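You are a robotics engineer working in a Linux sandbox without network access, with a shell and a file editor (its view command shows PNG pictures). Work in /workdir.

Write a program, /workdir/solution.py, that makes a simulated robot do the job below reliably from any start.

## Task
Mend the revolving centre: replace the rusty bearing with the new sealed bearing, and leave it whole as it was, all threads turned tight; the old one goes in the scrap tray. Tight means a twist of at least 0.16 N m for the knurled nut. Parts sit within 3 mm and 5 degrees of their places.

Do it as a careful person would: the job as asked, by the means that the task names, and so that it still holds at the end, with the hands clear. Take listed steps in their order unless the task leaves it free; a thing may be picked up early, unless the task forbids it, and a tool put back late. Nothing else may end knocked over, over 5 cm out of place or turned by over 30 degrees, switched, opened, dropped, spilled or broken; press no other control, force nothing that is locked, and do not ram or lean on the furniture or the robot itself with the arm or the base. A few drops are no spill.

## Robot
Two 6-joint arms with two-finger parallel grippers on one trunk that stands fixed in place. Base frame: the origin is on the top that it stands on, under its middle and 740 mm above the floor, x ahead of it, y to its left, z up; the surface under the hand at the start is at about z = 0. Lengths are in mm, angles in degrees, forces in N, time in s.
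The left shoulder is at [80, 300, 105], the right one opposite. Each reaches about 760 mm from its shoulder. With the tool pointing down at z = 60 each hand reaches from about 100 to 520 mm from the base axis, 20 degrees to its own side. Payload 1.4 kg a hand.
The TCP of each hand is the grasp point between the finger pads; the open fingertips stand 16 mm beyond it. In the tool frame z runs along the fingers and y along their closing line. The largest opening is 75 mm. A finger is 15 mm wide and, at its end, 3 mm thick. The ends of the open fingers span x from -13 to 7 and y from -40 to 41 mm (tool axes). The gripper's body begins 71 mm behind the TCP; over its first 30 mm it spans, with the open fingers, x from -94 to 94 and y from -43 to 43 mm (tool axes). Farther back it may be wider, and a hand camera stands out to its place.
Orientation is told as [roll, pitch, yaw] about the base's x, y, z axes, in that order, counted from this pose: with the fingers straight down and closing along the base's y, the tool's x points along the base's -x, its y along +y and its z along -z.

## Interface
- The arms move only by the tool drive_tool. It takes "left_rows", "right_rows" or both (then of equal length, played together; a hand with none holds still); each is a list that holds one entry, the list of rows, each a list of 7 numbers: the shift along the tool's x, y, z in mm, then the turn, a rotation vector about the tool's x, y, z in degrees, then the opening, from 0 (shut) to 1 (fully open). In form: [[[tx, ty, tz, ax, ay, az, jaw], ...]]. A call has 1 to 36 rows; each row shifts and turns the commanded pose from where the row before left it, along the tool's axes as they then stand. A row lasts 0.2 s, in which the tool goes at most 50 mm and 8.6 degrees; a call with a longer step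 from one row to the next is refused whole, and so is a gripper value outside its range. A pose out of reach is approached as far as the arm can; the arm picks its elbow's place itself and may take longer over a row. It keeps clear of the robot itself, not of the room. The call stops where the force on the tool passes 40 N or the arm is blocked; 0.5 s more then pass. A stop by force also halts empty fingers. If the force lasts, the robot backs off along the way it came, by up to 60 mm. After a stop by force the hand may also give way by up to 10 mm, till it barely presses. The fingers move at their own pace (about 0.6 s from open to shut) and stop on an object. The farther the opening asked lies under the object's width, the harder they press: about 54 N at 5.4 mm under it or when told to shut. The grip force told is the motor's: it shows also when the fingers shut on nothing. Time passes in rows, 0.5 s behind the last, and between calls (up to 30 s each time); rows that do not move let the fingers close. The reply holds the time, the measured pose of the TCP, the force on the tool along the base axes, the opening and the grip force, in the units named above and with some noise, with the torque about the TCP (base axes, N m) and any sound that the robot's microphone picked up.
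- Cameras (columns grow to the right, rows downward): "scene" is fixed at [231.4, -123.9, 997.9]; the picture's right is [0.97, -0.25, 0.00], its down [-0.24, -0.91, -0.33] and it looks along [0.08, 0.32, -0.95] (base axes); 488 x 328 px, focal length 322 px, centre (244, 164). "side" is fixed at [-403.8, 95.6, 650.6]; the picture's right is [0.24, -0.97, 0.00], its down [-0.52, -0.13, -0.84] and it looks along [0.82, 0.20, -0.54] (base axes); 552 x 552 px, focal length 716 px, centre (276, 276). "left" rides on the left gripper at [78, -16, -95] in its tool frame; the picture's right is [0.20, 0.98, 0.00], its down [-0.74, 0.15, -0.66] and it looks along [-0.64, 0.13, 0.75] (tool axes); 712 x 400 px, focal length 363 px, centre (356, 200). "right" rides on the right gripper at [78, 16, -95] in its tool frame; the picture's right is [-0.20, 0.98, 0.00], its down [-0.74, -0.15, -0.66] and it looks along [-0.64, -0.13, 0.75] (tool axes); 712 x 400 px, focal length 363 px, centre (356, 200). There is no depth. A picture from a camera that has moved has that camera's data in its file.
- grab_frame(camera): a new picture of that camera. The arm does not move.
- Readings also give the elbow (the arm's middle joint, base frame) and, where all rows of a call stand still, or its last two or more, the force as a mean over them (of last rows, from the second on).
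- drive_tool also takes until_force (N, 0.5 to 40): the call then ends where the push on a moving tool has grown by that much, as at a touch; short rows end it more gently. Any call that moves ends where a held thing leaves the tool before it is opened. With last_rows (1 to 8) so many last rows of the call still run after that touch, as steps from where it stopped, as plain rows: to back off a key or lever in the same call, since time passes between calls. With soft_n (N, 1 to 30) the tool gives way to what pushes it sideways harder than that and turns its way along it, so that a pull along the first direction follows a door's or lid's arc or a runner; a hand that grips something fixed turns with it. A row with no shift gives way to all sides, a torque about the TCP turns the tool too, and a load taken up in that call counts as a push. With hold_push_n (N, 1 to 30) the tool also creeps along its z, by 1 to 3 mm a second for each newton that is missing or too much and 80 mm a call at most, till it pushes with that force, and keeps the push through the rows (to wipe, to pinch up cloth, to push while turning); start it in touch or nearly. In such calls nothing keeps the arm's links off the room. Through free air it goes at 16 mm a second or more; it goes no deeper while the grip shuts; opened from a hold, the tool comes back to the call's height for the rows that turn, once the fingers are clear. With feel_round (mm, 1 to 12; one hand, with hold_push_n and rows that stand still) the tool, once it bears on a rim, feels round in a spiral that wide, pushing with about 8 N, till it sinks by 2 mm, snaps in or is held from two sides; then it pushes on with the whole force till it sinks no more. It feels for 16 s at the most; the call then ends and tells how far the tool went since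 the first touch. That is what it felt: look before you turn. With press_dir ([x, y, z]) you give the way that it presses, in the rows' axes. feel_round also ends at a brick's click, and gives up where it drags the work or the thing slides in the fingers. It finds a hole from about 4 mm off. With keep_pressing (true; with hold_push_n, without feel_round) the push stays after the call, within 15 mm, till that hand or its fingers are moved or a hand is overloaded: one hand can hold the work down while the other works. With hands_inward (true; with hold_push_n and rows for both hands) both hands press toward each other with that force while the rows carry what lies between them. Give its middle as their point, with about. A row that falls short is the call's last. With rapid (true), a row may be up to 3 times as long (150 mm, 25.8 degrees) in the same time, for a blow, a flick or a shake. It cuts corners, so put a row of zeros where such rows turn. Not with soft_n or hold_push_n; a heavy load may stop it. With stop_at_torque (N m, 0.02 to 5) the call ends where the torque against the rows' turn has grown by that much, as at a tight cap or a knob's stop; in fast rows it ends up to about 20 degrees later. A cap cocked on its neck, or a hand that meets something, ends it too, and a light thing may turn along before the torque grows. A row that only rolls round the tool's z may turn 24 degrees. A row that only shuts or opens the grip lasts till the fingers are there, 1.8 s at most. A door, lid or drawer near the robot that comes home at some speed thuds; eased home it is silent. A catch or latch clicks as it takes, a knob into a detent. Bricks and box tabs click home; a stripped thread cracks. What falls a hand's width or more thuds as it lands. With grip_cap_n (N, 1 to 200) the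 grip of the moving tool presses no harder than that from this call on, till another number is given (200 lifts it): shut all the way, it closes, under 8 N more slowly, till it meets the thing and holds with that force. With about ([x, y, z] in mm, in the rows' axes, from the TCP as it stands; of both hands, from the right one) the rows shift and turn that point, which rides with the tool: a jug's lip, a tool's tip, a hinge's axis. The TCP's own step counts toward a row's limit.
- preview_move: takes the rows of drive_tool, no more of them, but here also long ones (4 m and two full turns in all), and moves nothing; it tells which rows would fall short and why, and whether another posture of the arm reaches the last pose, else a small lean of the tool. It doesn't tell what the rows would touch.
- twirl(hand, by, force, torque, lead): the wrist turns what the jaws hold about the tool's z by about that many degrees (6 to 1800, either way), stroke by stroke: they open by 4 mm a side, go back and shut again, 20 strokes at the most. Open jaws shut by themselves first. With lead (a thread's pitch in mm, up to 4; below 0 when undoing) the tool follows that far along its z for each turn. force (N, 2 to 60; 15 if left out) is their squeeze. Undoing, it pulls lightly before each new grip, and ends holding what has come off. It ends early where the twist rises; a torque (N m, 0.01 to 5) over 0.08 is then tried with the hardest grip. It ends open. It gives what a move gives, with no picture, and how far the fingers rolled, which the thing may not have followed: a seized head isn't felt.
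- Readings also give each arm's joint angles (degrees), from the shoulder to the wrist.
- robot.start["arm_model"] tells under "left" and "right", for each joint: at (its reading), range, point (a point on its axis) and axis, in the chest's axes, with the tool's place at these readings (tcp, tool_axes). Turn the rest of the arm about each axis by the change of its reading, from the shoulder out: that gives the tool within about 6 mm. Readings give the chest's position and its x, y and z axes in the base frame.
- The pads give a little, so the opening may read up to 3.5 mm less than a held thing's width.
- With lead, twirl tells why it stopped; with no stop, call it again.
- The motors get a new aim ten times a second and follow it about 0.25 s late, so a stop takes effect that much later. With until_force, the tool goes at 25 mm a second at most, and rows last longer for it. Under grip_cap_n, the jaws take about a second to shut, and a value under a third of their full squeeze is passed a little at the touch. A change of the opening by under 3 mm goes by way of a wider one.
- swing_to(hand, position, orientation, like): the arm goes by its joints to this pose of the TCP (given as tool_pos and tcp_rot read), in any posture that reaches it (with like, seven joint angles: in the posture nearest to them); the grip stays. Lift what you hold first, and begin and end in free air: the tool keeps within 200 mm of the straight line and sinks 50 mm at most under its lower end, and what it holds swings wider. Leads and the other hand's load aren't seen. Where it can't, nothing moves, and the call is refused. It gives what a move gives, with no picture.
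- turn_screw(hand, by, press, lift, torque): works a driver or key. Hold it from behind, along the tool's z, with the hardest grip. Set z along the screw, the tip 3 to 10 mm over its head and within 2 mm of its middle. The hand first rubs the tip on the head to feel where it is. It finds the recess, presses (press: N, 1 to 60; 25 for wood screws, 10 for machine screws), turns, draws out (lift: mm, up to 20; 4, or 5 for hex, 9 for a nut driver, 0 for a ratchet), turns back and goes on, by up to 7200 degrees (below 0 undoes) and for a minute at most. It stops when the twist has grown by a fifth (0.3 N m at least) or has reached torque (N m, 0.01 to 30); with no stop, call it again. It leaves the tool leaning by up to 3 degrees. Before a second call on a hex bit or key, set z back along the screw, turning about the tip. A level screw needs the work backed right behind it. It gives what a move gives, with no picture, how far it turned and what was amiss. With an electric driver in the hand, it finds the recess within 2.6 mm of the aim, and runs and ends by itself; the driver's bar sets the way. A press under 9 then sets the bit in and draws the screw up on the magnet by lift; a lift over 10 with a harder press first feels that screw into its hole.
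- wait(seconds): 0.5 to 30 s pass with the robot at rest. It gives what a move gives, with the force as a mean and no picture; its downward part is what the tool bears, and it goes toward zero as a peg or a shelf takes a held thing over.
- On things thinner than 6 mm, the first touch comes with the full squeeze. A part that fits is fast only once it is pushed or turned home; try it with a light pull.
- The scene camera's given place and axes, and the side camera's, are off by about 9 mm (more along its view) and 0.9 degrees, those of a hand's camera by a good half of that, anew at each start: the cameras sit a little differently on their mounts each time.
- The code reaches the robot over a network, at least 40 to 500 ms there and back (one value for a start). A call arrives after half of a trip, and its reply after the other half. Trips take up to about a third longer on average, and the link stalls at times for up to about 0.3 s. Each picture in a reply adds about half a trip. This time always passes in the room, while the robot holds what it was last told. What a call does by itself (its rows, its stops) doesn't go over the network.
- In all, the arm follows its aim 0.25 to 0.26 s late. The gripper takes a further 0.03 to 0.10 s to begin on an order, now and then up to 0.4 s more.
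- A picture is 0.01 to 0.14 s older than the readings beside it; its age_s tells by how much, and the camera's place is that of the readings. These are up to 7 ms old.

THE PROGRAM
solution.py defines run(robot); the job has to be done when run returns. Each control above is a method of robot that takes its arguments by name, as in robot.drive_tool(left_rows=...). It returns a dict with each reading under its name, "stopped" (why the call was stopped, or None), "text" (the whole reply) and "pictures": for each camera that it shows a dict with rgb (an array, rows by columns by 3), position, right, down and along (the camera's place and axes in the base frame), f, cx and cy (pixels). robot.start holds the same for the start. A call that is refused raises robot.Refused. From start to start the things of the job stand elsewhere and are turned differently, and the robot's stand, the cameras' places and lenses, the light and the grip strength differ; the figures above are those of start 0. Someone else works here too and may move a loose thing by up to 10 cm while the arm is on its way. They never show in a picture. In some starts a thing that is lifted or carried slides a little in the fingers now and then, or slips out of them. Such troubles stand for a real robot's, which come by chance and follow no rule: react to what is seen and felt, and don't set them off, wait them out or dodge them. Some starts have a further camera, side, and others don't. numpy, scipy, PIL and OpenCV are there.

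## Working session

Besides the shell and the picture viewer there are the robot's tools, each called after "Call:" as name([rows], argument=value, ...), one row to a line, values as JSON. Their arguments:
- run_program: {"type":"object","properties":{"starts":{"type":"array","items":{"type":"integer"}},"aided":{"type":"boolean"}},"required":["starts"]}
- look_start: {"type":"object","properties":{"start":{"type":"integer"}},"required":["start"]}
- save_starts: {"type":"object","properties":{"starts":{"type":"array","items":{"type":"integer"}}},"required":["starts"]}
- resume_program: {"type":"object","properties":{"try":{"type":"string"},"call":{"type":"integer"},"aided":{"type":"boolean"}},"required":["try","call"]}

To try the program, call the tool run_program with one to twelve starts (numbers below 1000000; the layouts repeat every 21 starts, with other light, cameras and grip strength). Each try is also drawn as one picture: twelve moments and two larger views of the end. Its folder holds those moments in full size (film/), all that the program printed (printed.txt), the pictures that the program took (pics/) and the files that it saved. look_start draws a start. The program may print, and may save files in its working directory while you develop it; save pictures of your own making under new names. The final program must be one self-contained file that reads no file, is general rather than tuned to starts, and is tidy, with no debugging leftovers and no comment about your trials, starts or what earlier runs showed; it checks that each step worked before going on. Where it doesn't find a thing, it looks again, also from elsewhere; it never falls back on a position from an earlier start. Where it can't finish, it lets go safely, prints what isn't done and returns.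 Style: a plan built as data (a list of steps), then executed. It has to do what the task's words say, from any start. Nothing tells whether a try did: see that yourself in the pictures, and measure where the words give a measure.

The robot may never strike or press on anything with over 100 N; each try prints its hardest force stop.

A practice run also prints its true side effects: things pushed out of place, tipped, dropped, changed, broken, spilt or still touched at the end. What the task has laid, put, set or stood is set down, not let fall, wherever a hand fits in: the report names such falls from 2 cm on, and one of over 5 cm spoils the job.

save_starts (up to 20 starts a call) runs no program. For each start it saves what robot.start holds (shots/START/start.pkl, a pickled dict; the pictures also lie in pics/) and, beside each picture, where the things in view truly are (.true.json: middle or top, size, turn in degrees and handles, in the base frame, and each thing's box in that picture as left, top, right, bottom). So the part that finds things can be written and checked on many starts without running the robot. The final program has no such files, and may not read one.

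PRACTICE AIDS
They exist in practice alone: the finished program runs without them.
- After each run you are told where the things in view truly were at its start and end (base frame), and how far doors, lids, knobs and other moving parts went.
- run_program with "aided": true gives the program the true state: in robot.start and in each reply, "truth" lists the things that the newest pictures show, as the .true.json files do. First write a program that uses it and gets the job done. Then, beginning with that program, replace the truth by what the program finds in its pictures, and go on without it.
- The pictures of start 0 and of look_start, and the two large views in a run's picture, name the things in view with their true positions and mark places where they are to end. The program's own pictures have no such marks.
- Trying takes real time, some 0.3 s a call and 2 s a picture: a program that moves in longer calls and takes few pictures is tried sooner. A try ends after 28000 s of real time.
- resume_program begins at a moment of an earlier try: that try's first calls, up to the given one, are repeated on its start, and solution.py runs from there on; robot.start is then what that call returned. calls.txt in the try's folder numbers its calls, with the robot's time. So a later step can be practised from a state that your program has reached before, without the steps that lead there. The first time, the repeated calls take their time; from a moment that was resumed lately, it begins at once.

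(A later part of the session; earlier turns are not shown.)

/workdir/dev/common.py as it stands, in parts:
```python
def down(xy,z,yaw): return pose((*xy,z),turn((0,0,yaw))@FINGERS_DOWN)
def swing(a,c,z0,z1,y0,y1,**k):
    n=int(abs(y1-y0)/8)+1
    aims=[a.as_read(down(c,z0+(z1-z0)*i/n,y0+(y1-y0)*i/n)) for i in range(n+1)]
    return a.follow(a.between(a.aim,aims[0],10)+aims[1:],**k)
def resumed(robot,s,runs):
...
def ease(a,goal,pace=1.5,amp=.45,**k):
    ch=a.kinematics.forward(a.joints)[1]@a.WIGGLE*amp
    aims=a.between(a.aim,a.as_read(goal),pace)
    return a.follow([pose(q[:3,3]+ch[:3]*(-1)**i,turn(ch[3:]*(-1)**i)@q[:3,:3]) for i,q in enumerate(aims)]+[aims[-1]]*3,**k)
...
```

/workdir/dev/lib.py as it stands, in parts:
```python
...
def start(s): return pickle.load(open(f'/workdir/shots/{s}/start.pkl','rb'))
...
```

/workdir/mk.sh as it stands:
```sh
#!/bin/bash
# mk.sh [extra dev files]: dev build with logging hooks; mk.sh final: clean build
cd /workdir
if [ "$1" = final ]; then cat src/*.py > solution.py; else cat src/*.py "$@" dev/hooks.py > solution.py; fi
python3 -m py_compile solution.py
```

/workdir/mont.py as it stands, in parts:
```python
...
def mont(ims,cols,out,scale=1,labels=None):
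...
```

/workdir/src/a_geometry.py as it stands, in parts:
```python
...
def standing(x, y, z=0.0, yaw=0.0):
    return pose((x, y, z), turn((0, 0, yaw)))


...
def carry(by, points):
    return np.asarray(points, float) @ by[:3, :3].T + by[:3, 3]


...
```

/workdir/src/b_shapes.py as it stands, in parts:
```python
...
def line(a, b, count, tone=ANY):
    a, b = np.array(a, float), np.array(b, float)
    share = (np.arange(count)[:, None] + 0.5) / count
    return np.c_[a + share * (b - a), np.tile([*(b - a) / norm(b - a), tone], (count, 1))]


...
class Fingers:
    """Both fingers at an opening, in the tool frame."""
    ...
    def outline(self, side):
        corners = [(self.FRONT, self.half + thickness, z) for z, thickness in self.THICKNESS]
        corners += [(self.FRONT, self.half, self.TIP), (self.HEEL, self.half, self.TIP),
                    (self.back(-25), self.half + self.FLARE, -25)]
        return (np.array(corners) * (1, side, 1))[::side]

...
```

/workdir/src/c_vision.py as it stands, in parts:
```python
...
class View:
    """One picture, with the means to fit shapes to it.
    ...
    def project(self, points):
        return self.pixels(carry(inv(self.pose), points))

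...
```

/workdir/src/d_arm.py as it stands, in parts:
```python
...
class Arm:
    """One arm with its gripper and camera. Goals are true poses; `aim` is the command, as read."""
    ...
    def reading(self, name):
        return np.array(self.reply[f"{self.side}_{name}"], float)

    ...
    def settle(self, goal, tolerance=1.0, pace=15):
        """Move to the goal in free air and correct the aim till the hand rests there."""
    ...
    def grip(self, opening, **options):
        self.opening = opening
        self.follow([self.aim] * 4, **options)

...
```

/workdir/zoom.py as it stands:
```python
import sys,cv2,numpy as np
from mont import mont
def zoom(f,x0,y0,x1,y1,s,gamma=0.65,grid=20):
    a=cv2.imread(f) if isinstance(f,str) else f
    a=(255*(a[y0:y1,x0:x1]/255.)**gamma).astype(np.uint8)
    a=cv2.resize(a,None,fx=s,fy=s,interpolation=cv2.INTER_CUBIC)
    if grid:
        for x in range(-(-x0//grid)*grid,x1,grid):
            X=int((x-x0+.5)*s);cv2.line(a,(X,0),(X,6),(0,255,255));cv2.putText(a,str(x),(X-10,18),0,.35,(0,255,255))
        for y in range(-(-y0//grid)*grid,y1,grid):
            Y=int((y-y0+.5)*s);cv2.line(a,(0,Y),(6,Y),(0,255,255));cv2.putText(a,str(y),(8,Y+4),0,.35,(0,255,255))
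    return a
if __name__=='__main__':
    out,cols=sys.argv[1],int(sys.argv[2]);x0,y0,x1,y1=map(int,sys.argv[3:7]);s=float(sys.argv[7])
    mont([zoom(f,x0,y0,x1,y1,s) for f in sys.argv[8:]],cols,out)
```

```bash
cd /workdir && grep -E "torque|^h|TRUE" runs/010_start0/printed.txt | cut -c1-170 ; tail -2 runs/010_start0/calls.txt
```

```text
  c2 t910 l drive24 {'stop_at_torque': 0.2} [288.9 125.3 120.8] [  -0.3   -4.6 -122.7] F [-0.2 -1.3  3.7] Tz 0.11 w 24.7 31.5 
    TRUE knurled nut [293.0, 131.0, 114.0] [26.0, 26.0, 16.0] yaw 18.0 tilt 0
h 106.11054180308788
  c9 t935 l drive24 {'stop_at_torque': 0.2} [288.4 125.2 120.5] [  -0.3   -4.4 -122.8] F [-0.8 -2.5  1.6] Tz 0.07 w 24.9 30.5 
    TRUE knurled nut [293.0, 131.0, 114.0] [26.0, 26.0, 16.0] yaw -159.0 tilt 0
h 105.10265236448906
  c16 t960 l drive24 {'stop_at_torque': 0.2} [288.2 124.4 119.6] [  -0.3   -4.6 -123.3] F [-0.3 -2.3  1.6] Tz 0.08 w 24.9 30.4 
    TRUE knurled nut [293.0, 131.0, 113.0] [26.0, 26.0, 16.0] yaw 22.0 tilt 0
h 104.77333623030457
  c23 t984 l drive24 {'stop_at_torque': 0.2} [289.2 125.8 117.7] [  -0.4   -4.4 -122.7] F [ 1.2 -2.1 -0.3] Tz 0.08 w 24.7 31.8 
    TRUE knurled nut [293.0, 131.0, 113.0] [26.0, 26.0, 16.0] yaw -155.0 tilt 0
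h 104.4385610123707
  c32 t1015 l drive24 {'stop_at_torque': 0.2} [289.3 126.3 119.2] [ -3.6  -2.2 -69. ] F [1.7 1.7 1.8] Tz -0.09 w 24.8 30.7 {'stopped': 'stopped in row 18 (left hand): the
  c33 t1017 l drive9 {'stop_at_torque': 0.25} [288.5 125.  118.4] [  -0.2   -4.3 -121.3] F [ 1.3 -2.2  1.7] Tz 0.07 w 24.8 31.8 
    TRUE knurled nut [293.0, 131.0, 112.0] [26.0, 26.0, 16.0] yaw 29.0 tilt 0
h 103.81546850411145
  c40 t1041 l drive24 {'stop_at_torque': 0.2} [289.  126.  117.9] [  -0.2   -4.5 -123.6] F [ 0.4 -2.5  1.5] Tz 0.06 w 25.0 31.7 
    TRUE knurled nut [293.0, 131.0, 111.0] [26.0, 26.0, 16.0] yaw -150.0 tilt 0
h 103.13496955103703
  c47 t1064 l drive24 {'stop_at_torque': 0.2} [289.1 126.2 118.6] [ -3.4  -2.4 -69.1] F [1.1 1.7 0.1] Tz -0.08 w 24.9 32.3 {'stopped': 'stopped in row 18 (left hand): the
  c48 t1066 l drive9 {'stop_at_torque': 0.25} [288.5 125.2 117.9] [   0.    -4.6 -121.7] F [-0.1 -3.4  2. ] Tz 0.04 w 24.9 32.0 
    TRUE knurled nut [293.0, 131.0, 111.0] [26.0, 26.0, 16.0] yaw 34.0 tilt 0
h 102.6752052289872
  c55 t1090 l drive24 {'stop_at_torque': 0.2} [288.4 124.9 117.2] [  -0.2   -4.6 -123.1] F [-0.3 -2.1  1.5] Tz 0.06 w 24.7 31.7 
    TRUE knurled nut [293.0, 131.0, 110.0] [26.0, 26.0, 16.0] yaw -145.0 tilt 0
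h 101.75775484931061
  c62 t1116 l drive24 {'stop_at_torque': 0.2} [288.1 124.8 115.4] [  -0.4   -4.7 -122.7] F [-0.4 -1.9  0.1] Tz 0.06 w 25.0 31.9 
    TRUE knurled nut [293.0, 131.0, 109.0] [26.0, 26.0, 16.0] yaw 37.0 tilt 0
h 101.52180823134776
  c70 t1141 l drive24 {'stop_at_torque': 0.2} [290.9 126.  119.2] [-3.9  2.2 16.2] F [ 1.9 -0.1  2.1] Tz -0.06 w 25.1 31.5 {'stopped': 'stopped in row 8 (left hand): the 
  c71 t1146 l drive19 {'stop_at_torque': 0.25} [288.4 125.1 114.3] [  -0.4   -4.4 -120.4] F [ 1.4 -2.2  1.3] Tz 0.03 w 24.8 32.0 
    TRUE knurled nut [293.0, 131.0, 109.0] [26.0, 26.0, 16.0] yaw -139.0 tilt 0
h 100.60758732341866
  c81 t1181 l drive24 {'stop_at_torque': 0.2} [288.8 126.  115.1] [ -2.4  -3.5 -91. ] F [0.1 1.9 0.6] Tz -0.09 w 24.8 31.1 {'stopped': 'stopped in row 21 (left hand): the
  c82 t1183 l drive6 {'stop_at_torque': 0.25} [288.4 125.1 115. ] [  -0.3   -4.6 -121.3] F [-1.1 -1.   1.4] Tz 0.07 w 24.8 31.5 
    TRUE knurled nut [293.0, 131.0, 108.0] [26.0, 26.0, 16.0] yaw 45.0 tilt 0
h 100.25465793966322
439 1198.8 s drive_tool
440 1201.0 s drive_tool
```

```bash
cd /workdir && cat > dev/e7.py <<'E'
def run(robot):
    a=resumed(robot,0,['006_start0']);yaw=-36;C=standing(290.7,125.3,0,-135);h=100
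    for cap in (35,35,60):
        if a.opening:
            swing(a,C[:2,3],h+20,h+20,yaw-90,yaw+90);a.settle(down(C[:2,3],h+19,yaw+90),1.5);a.grip(0,grip_cap_n=cap)
        for y in range(yaw+90,yaw-90,-10):
            ease(a,down(C[:2,3],h+20,y-10),amp=0)
            print('y',y-10,[t['yaw'] for t in robot.truth if 'nut' in t['name'] or 'cone' in t['name']],a.reading('wrist_torque')*10)
        a.grip(45)
E
./mk.sh dev/common.py dev/e7.py
```

```text
(no output)
```

Call:
resume_program(try="010_start0", call=440, aided=true)

```text
start 0: the program ran to its end; ended at 1332 s after 66 calls; force stops 0; side effects: tc nut is still touched; picture: runs/011_start0/film.png
truly, at the start (base frame, mm): sealed bearing middle [240.0, 224.0, 8.0], turned 142.0 degrees; cone head middle [293.0, 131.0, 79.0], turned -135.0 degrees; knurled nut middle [293.0, 131.0, 108.0], turned -135.0 degrees; scrap top [401.0, 318.0, 4.0], turned -132.0 degrees; scrap tray middle [401.0, 318.0, 15.0], turned -132.0 degrees; leaflet middle [518.0, 10.0, 133.0], turned -147.0 degrees
truly, at the end (base frame, mm): cone head middle [293.0, 131.0, 79.0], turned -135.0 degrees; knurled nut middle [293.0, 131.0, 108.0], turned -167.0 degrees; rusty bearing middle [403.0, 317.0, 12.0], turned -96.0 degrees; scrap top [401.0, 318.0, 4.0], turned -132.0 degrees; leaflet middle [518.0, 10.0, 133.0], turned -147.0 degrees; scrap tray middle [401.0, 318.0, 15.0], turned -132.0 degrees
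 -0.9] Tz 0.64 w 24.7 52.6 
y 34 [-135.0, -167.0] [1.7 1.7 6.4]
  c50 t1303 l drive5  [293.  126.9 119.9] [-3.2  2.6 30.7] F [-2.4  1.9  0.5] Tz 0.83 w 24.7 53.7 
y 24 [-135.0, -167.0] [0.1 1.3 8.3]
  c51 t1304 l drive5  [295.  127.2 119.3] [-3.8  1.2 19.7] F [-2.7  1.7  0.2] Tz 0.69 w 24.7 53.1 
y 14 [-135.0, -167.0] [1.3 1.1 6.9]
  c52 t1306 l drive5  [296.9 126.7 119.3] [-4.2 -0.2  9.6] F [-1.3  2.3 -0.2] Tz 0.63 w 24.3 51.6 
y 4 [-135.0, -167.0] [1.7 1.3 6.3]
  c53 t1308 l drive5  [299.3 125.1 118.9] [-4.4 -1.9 -3.7] F [-0.8  1.8 -0.6] Tz 0.17 w 22.4 53.5 
y -6 [-135.0, -167.0] [0.2 0.5 1.7]
  c54 t1310 l drive5  [309.2 121.3 119.4] [ -4.6  -5.2 -13. ] F [ 1.3 -0.6  0.8] Tz -0.02 w 0.3 41.3 {'stopped': 'stopped in row 4 (left hand): the held thing left the tool; the commanded p'}
y -16 [-135.0, -167.0] [-0.2  0.2 -0.2]
  c55 t1313 l drive16  [306.3 119.8 118.5] [ -4.4  -5.6 -23.7] F [ 0.2  2.  -2.8] Tz 0.04 w 0.3 41.7 
y -26 [-135.0, -167.0] [-0.5 -0.5  0.4]
  c56 t1315 l drive5  [305.9 118.8 118.6] [ -3.4  -6.3 -33.8] F [ 0.1  1.5 -2.2] Tz 0.08 w 0.3 42.1 
y -36 [-135.0, -167.0] [-0.1 -0.3  0.8]
  c57 t1317 l drive5  [305.4 117.6 117.9] [ -2.5  -6.8 -43.8] F [ 0.2  0.6 -2.1] Tz 0.02 w 0.3 41.3 
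y -46 [-135.0, -167.0] [-0.3 -0.6  0.2]
  c58 t1318 l drive5  [305.1 116.6 118.2] [ -1.9  -6.9 -54.1] F [ 2.8 -0.7  0.8] Tz 0.07 w 0.3 41.0 
y -56 [-135.0, -166.0] [ 0.4 -0.8  0.7]
  c59 t1320 l drive5  [304.1 115.4 118. ] [ -1.3  -6.7 -64.1] F [ 2.9 -2.8  2.9] Tz 0.04 w 0.3 41.6 
y -66 [-135.0, -166.0] [ 0.2 -0.6  0.4]
  c60 t1322 l drive5  [303.3 114.6 117.3] [ -0.5  -6.4 -74.3] F [ 4.4 -3.4  2.3] Tz 0.07 w 0.3 41.7 
y -76 [-135.0, -166.0] [ 0.3 -0.3  0.7]
  c61 t1323 l drive5  [302.2 113.8 117.2] [  0.4  -6.5 -84.4] F [ 4.1 -4.9  3.8] Tz 0.01 w 0.3 41.8 
y -86 [-135.0, -166.0] [ 0.1 -0.4  0.1]
  c62 t1325 l drive5  [301.3 113.3 117. ] [  1.   -6.2 -94.3] F [ 3.9 -5.   2.7] Tz 0.05 w 0.3 41.6 
y -96 [-135.0, -166.0] [ 0.4 -0.6  0.5]
  c63 t1327 l drive5  [300.5 113.1 116.8] [   1.9   -6.3 -104.7] F [ 3.7 -5.   3. ] Tz 0.05 w 0.3 41.2 
y -106 [-135.0, -166.0] [ 0.4 -0.5  0.5]
  c64 t1328 l drive5  [299.4 113.2 116.7] [   2.6   -6.  -114.8] F [ 4. -4.  2.] Tz 0.06 w 0.3 40.8 
y -116 [-135.0, -166.0] [ 0.6 -0.2  0.6]
  c65 t1330 l drive5  [298.4 113.1 116.6] [   3.3   -5.6 -124.7] F [ 4.1 -3.9  2. ] Tz 0.01 w 0.3 41.7 
y -126 [-135.0, -166.0] [ 0.1 -0.4  0.1]
  c66 t1332 l drive4  [316.2  99.5 120.2] [   8.8   -5.3 -126.6] F [ 6.4 -5.2  1.3] Tz 0.03 w 44.7 0.2
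```

```bash
cd /workdir && cat runs/011_start0/printed.txt | sed 's/l drive//' | awk '/^y/{print p, $0; p=""; next}{if(p!="")print p; p=$0}' | cut -c1-190 ; tail -2 runs/011_start0/calls.txt
```

```text
  c1 t1202 l wait0 {'seconds': 0.5} [290.6 124.9 120.3] [-1.8  3.8 54.6] F [ 0.6 -0.3  1.1] Tz 0.03 w 24.8 31.9 
  c2 t1204 5  [290.2 125.4 120.1] [-3.1  3.8 44.9] F [-2.6 -1.  -2.5] Tz 0.04 w 24.9 32.1  y 44 [-135.0, 34.0] [2.5 2.4 0.4]
  c3 t1206 5  [289.7 125.2 119.7] [-3.6  3.3 34.6] F [-5.3  1.4 -3.1] Tz 0.06 w 24.9 32.1  y 34 [-135.0, 24.0] [ 0.6 -0.3  0.6]
  c4 t1207 5  [289.5 125.4 119.3] [-4.   2.9 25.1] F [-4.   0.7 -0.2] Tz 0.07 w 24.9 31.4  y 24 [-135.0, 14.0] [0.6 0.7 0.7]
  c5 t1209 5  [289.2 125.5 119.1] [-4.4  2.2 15. ] F [-2.6  1.3  0.2] Tz 0.06 w 24.9 31.9  y 14 [-135.0, 4.0] [1.  1.5 0.6]
  c6 t1210 5  [289.  125.7 118.6] [-4.7  1.5  5.2] F [-2.2  2.  -0.9] Tz 0.04 w 24.9 32.0  y 4 [-135.0, -6.0] [1.  1.5 0.4]
  c7 t1212 5  [288.7 126.  118.2] [-4.8  0.7 -4.7] F [-3.9  1.  -0.1] Tz 0.04 w 24.9 31.6  y -6 [-135.0, -16.0] [0.7 1.1 0.4]
  c8 t1214 5  [288.5 126.2 117.7] [ -4.8  -0.2 -14.8] F [-3.1  2.4 -1.1] Tz 0.05 w 24.9 31.9  y -16 [-135.0, -26.0] [0.3 1.2 0.5]
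  c9 t1215 5  [288.7 126.1 117.1] [ -4.7  -0.8 -25. ] F [-2.5  1.7  0.3] Tz 0.08 w 24.9 31.3  y -26 [-135.0, -36.0] [-0.3 -0.2  0.8]
  c10 t1217 5  [288.7 126.3 116.6] [ -4.5  -1.4 -34.8] F [-3.5  3.3  0. ] Tz 0.08 w 24.9 31.2  y -36 [-135.0, -46.0] [-0.3 -0.5  0.8]
  c11 t1219 5  [288.4 126.5 115.9] [ -4.3  -2.  -44.7] F [-2.9  2.2  1.1] Tz 0.04 w 24.9 31.6  y -46 [-135.0, -56.0] [-0.8 -0.8  0.4]
  c12 t1220 5  [288.6 126.5 115.4] [ -4.1  -2.3 -54.9] F [-2.5  1.5 -0.6] Tz 0.06 w 24.9 31.6  y -56 [-135.0, -66.0] [ 0.5 -2.3  0.6]
  c13 t1222 5  [288.9 126.1 115.4] [ -3.9  -2.4 -64.6] F [ 0.  -0.1  0.1] Tz 0.1 w 24.9 32.0  y -66 [-135.0, -75.0] [ 0.2 -2.8  1. ]
  c14 t1224 5  [288.8 126.  115.1] [ -3.6  -2.5 -74.5] F [ 0.9 -2.   1.3] Tz 0.05 w 24.8 32.1  y -76 [-135.0, -85.0] [ 0.  -2.9  0.5]
  c15 t1225 5  [288.8 126.2 114.7] [ -3.   -3.1 -84.6] F [ 1.1 -3.   0.6] Tz 0.09 w 24.8 31.6  y -86 [-135.0, -95.0] [ 0.6 -2.8  0.9]
  c16 t1227 5  [288.9 126.3 114.4] [ -2.5  -3.5 -94.1] F [-0.3 -2.   1. ] Tz 0.08 w 24.8 31.5  y -96 [-135.0, -105.0] [-0.1 -3.9  0.8]
  c17 t1228 5  [288.6 125.9 114.3] [  -1.7   -4.  -104.9] F [ 2.  -3.3  1.4] Tz 0.09 w 24.8 31.8  y -106 [-135.0, -116.0] [-0.3 -1.5  0.9]
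  c18 t1230 5  [289.  126.2 114.2] [  -1.1   -4.4 -114.6] F [-0.2 -2.3  1.1] Tz 0.06 w 24.8 32.1  y -116 [-135.0, -126.0] [-0.9 -3.5  0.6]
  c19 t1232 5  [289.  125.9 114.3] [  -0.3   -4.7 -124.7] F [ 0.3 -2.   1.6] Tz 0.04 w 24.8 31.5  y -126 [-135.0, -136.0] [-0.9 -2.2  0.4]
  c20 t1234 4  [290.5 124.2 114.3] [   0.1   -4.8 -125.6] F [ 2.1 -1.1  0.6] Tz 0.0 w 45.2 0.0 
  c21 t1239 24  [290.3 122.8 121.7] [-2.   4.2 50.9] F [ 3.4 -1.9  1.6] Tz -0.04 w 45.2 0.2 
  c22 t1243 16  [290.9 125.6 120.5] [-2.1  3.9 53.2] F [-1.7  0.4 -0.7] Tz -0.01 w 45.2 0.1 
  c23 t1245 4 {'grip_cap_n': 35} [291.1 125.6 120.6] [-2.2  3.9 53.4] F [-1.3  0.5 -0.5] Tz 0.02 w 24.7 31.4 
  c24 t1247 5  [290.7 125.5 120.2] [-2.9  3.5 46.1] F [-2.3  1.   0. ] Tz 0.14 w 24.8 31.1  y 44 [-135.0, -143.0] [1.7 2.  1.4]
  c25 t1248 5  [290.5 125.5 119.9] [-3.4  3.  36.9] F [-1.2  1.6  0. ] Tz 0.22 w 24.8 31.2  y 34 [-135.0, -152.0] [1.  2.1 2.2]
  c26 t1250 5  [290.6 125.6 119.5] [-3.8  2.5 27.5] F [-3.6  1.1 -1.1] Tz 0.33 w 24.8 32.2  y 24 [-135.0, -160.0] [0.5 0.8 3.3]
  c27 t1252 5  [290.9 125.7 119.3] [-4.   1.9 18. ] F [-3.   1.2 -0.3] Tz 0.39 w 24.8 31.9  y 14 [-135.0, -167.0] [0.4 0.8 3.9]
  c28 t1253 5  [292.2 125.8 118.6] [-4.2  0.6  7. ] F [-2.7  1.2 -0.1] Tz 0.27 w 24.8 32.3  y 4 [-135.0, -167.0] [0.6 0.2 2.7]
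  c29 t1255 5  [291.3 125.5 118.5] [-4.4  0.1 -2. ] F [-3.3  1.6  0.3] Tz 0.43 w 24.7 30.7  y -6 [-135.0, -167.0] [0.8 0.4 4.3]
  c30 t1256 5  [292.9 124.7 118.1] [ -4.3  -0.9 -11.9] F [-2.3  0.7 -0.2] Tz 0.41 w 24.7 30.6  y -16 [-135.0, -167.0] [0.  0.  4.1]
  c31 t1258 5  [294.4 123.7 117.5] [ -4.2  -2.  -22.6] F [-3.   1.3  0. ] Tz 0.33 w 24.7 31.2  y -26 [-135.0, -167.0] [0.  0.  3.3]
  c32 t1260 5  [295.6 121.8 117.4] [ -4.1  -3.3 -32.8] F [-2.9  0.6 -0.1] Tz 0.32 w 24.3 28.4  y -36 [-135.0, -167.0] [ 0.7 -1.2  3.2]
  c33 t1262 5  [296.3 119.2 117. ] [ -3.9  -4.6 -44.7] F [-1.5 -0.2  0.2] Tz 0.05 w 22.9 30.8  y -46 [-135.0, -166.0] [ 0.1 -0.7  0.5]
  c34 t1264 5  [301.3 110.  116.4] [ -3.5  -7.2 -54.7] F [ 0.3  0.3 -0.1] Tz -0.01 w 0.2 41.5 {'stopped': 'stopped in row 5 (left hand): the held thing left the tool; the commanded p'} y -56
  c35 t1268 16  [299.3 110.9 116.4] [ -2.9  -6.8 -65. ] F [ 2.9 -4.7  2.3] Tz 0.05 w 0.2 41.3  y -66 [-135.0, -166.0] [-0.4  0.2  0.5]
  c36 t1269 5  [298.8 110.7 116. ] [ -2.1  -6.8 -74.7] F [ 2.9 -4.4  3.2] Tz 0.05 w 0.2 41.8  y -76 [-135.0, -166.0] [ 0.1 -0.5  0.5]
  c37 t1271 5  [298.  110.2 115.7] [ -1.   -7.  -85.5] F [ 3.5 -6.   3.6] Tz 0.1 w 0.2 41.5  y -86 [-135.0, -166.0] [-0.2 -0.4  1. ]
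  c38 t1272 5  [296.8 109.5 115.5] [  0.   -7.1 -95.3] F [ 2.3 -5.8  1.7] Tz 0.06 w 0.2 41.7  y -96 [-135.0, -166.0] [-0.2 -0.3  0.6]
  c39 t1274 5  [295.4 109.1 115.4] [   0.8   -7.3 -105.7] F [ 2.6 -6.2  0.7] Tz 0.04 w 0.2 41.9  y -106 [-135.0, -166.0] [ 0.1 -0.8  0.4]
  c40 t1276 5  [294.1 108.8 115.6] [   1.8   -7.3 -116. ] F [ 1.5 -5.8  1.3] Tz 0.07 w 0.2 40.9  y -116 [-135.0, -166.0] [ 0.3 -0.9  0.7]
  c41 t1278 5  [293.4 108.9 115.4] [   2.8   -7.2 -126.2] F [ 2.1 -5.7  3.1] Tz 0.08 w 0.2 41.5  y -126 [-135.0, -166.0] [-0.2  0.1  0.8]
  c42 t1279 4  [310.6  93.9 118.6] [   8.2   -7.2 -127.7] F [ 1.4 -0.9 -1.2] Tz -0.01 w 45.2 0.1 {'left hand out of reach, approached as far as the arm can': "row 1 (row 1: the arm can't tak
  c43 t1285 24  [288.5 129.2 119.5] [-3.2  6.1 51. ] F [ 3.8 -2.4  0.9] Tz -0.02 w 45.2 0.0 
  c44 t1288 16  [288.6 129.2 118.7] [-3.7  6.4 53.3] F [ 0.3  0.1 -0.4] Tz -0.04 w 45.2 0.0 
  c45 t1292 16  [290.7 124.4 123.1] [-2.6  4.3 53.9] F [1.4 0.1 0.9] Tz -0.01 w 45.2 0.1 
  c46 t1296 16  [290.8 125.1 120.7] [-1.9  3.8 54.1] F [-1.4 -0.3 -0.4] Tz 0.0 w 45.2 0.0 
  c47 t1298 4 {'grip_cap_n': 60} [290.6 125.  120.7] [-1.9  3.8 54.1] F [-0.5  0.6 -0.5] Tz 0.0 w 24.9 53.8 
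  c48 t1299 5  [290.7 125.3 120.5] [-2.3  3.5 48.2] F [-3.2 -0.4  0.2] Tz 0.56 w 24.8 52.8  y 44 [-135.0, -167.0] [1.  1.1 5.6]
  c49 t1301 5  [291.9 126.4 120.3] [-2.9  3.1 39. ] F [-2.8 -0.3 -0.9] Tz 0.64 w 24.7 52.6  y 34 [-135.0, -167.0] [1.7 1.7 6.4]
  c50 t1303 5  [293.  126.9 119.9] [-3.2  2.6 30.7] F [-2.4  1.9  0.5] Tz 0.83 w 24.7 53.7  y 24 [-135.0, -167.0] [0.1 1.3 8.3]
  c51 t1304 5  [295.  127.2 119.3] [-3.8  1.2 19.7] F [-2.7  1.7  0.2] Tz 0.69 w 24.7 53.1  y 14 [-135.0, -167.0] [1.3 1.1 6.9]
  c52 t1306 5  [296.9 126.7 119.3] [-4.2 -0.2  9.6] F [-1.3  2.3 -0.2] Tz 0.63 w 24.3 51.6  y 4 [-135.0, -167.0] [1.7 1.3 6.3]
  c53 t1308 5  [299.3 125.1 118.9] [-4.4 -1.9 -3.7] F [-0.8  1.8 -0.6] Tz 0.17 w 22.4 53.5  y -6 [-135.0, -167.0] [0.2 0.5 1.7]
  c54 t1310 5  [309.2 121.3 119.4] [ -4.6  -5.2 -13. ] F [ 1.3 -0.6  0.8] Tz -0.02 w 0.3 41.3 {'stopped': 'stopped in row 4 (left hand): the held thing left the tool; the commanded p'} y -16
  c55 t1313 16  [306.3 119.8 118.5] [ -4.4  -5.6 -23.7] F [ 0.2  2.  -2.8] Tz 0.04 w 0.3 41.7  y -26 [-135.0, -167.0] [-0.5 -0.5  0.4]
  c56 t1315 5  [305.9 118.8 118.6] [ -3.4  -6.3 -33.8] F [ 0.1  1.5 -2.2] Tz 0.08 w 0.3 42.1  y -36 [-135.0, -167.0] [-0.1 -0.3  0.8]
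  c57 t1317 5  [305.4 117.6 117.9] [ -2.5  -6.8 -43.8] F [ 0.2  0.6 -2.1] Tz 0.02 w 0.3 41.3  y -46 [-135.0, -167.0] [-0.3 -0.6  0.2]
  c58 t1318 5  [305.1 116.6 118.2] [ -1.9  -6.9 -54.1] F [ 2.8 -0.7  0.8] Tz 0.07 w 0.3 41.0  y -56 [-135.0, -166.0] [ 0.4 -0.8  0.7]
  c59 t1320 5  [304.1 115.4 118. ] [ -1.3  -6.7 -64.1] F [ 2.9 -2.8  2.9] Tz 0.04 w 0.3 41.6  y -66 [-135.0, -166.0] [ 0.2 -0.6  0.4]
  c60 t1322 5  [303.3 114.6 117.3] [ -0.5  -6.4 -74.3] F [ 4.4 -3.4  2.3] Tz 0.07 w 0.3 41.7  y -76 [-135.0, -166.0] [ 0.3 -0.3  0.7]
  c61 t1323 5  [302.2 113.8 117.2] [  0.4  -6.5 -84.4] F [ 4.1 -4.9  3.8] Tz 0.01 w 0.3 41.8  y -86 [-135.0, -166.0] [ 0.1 -0.4  0.1]
  c62 t1325 5  [301.3 113.3 117. ] [  1.   -6.2 -94.3] F [ 3.9 -5.   2.7] Tz 0.05 w 0.3 41.6  y -96 [-135.0, -166.0] [ 0.4 -0.6  0.5]
  c63 t1327 5  [300.5 113.1 116.8] [   1.9   -6.3 -104.7] F [ 3.7 -5.   3. ] Tz 0.05 w 0.3 41.2  y -106 [-135.0, -166.0] [ 0.4 -0.5  0.5]
  c64 t1328 5  [299.4 113.2 116.7] [   2.6   -6.  -114.8] F [ 4. -4.  2.] Tz 0.06 w 0.3 40.8  y -116 [-135.0, -166.0] [ 0.6 -0.2  0.6]
  c65 t1330 5  [298.4 113.1 116.6] [   3.3   -5.6 -124.7] F [ 4.1 -3.9  2. ] Tz 0.01 w 0.3 41.7  y -126 [-135.0, -166.0] [ 0.1 -0.4  0.1]
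505 1329.8 s drive_tool
506 1331.8 s drive_tool
```

```bash
cd /workdir
cat > dev/d6.py <<'E'
from lib import *
from scipy.spatial import ConvexHull
def boxe(lo,hi):
    c=np.array([[x,y,z] for x in(lo[0],hi[0]) for y in(lo[1],hi[1]) for z in(lo[2],hi[2])],float)
    return [(c[i],c[j]) for i in range(8) for j in range(i) if (c[i]!=c[j]).sum()==1]
ims=[]
for s,cam,side in((0,'side','left'),(0,'side','right'),(2,'side','left'),(0,'scene','right'),(5,'scene','left'),(12,'side','left')):
    d=start(s);v=View(d['pictures'][cam])
    class R: start=d
    T=Arm(R,side).read_pose
    c=v.project(carry(T,(-10,0,-80))).astype(int);r=110 if cam=='side' else 70;sc=240/r
    im=cv2.copyMakeBorder(v.rgb[...,::-1],200,200,200,200,cv2.BORDER_CONSTANT)
    a=zoom(im,c[0]-r+200,c[1]-r+200,c[0]+r+200,c[1]+r+200,sc,.55,0)
    F=Fingers(75);E=boxe((-88,-94,-101),(-1,94,-71))+boxe((55,-40,-125),(105,10,-80))+[e for k in(1,-1) for e in zip(F.outline(k),F.outline(k)[1:])]
    for p,q in E:
        u,w=((v.project(carry(T,np.array([p,q])))-c+r+.5)*sc).astype(int);cv2.line(a,tuple(u),tuple(w),(0,255,255),1,cv2.LINE_AA)
    ims.append(a)
mont(ims,3,'/workdir/v/m.png')
E
cd dev && python3 d6.py
```

```text
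(no output)
```

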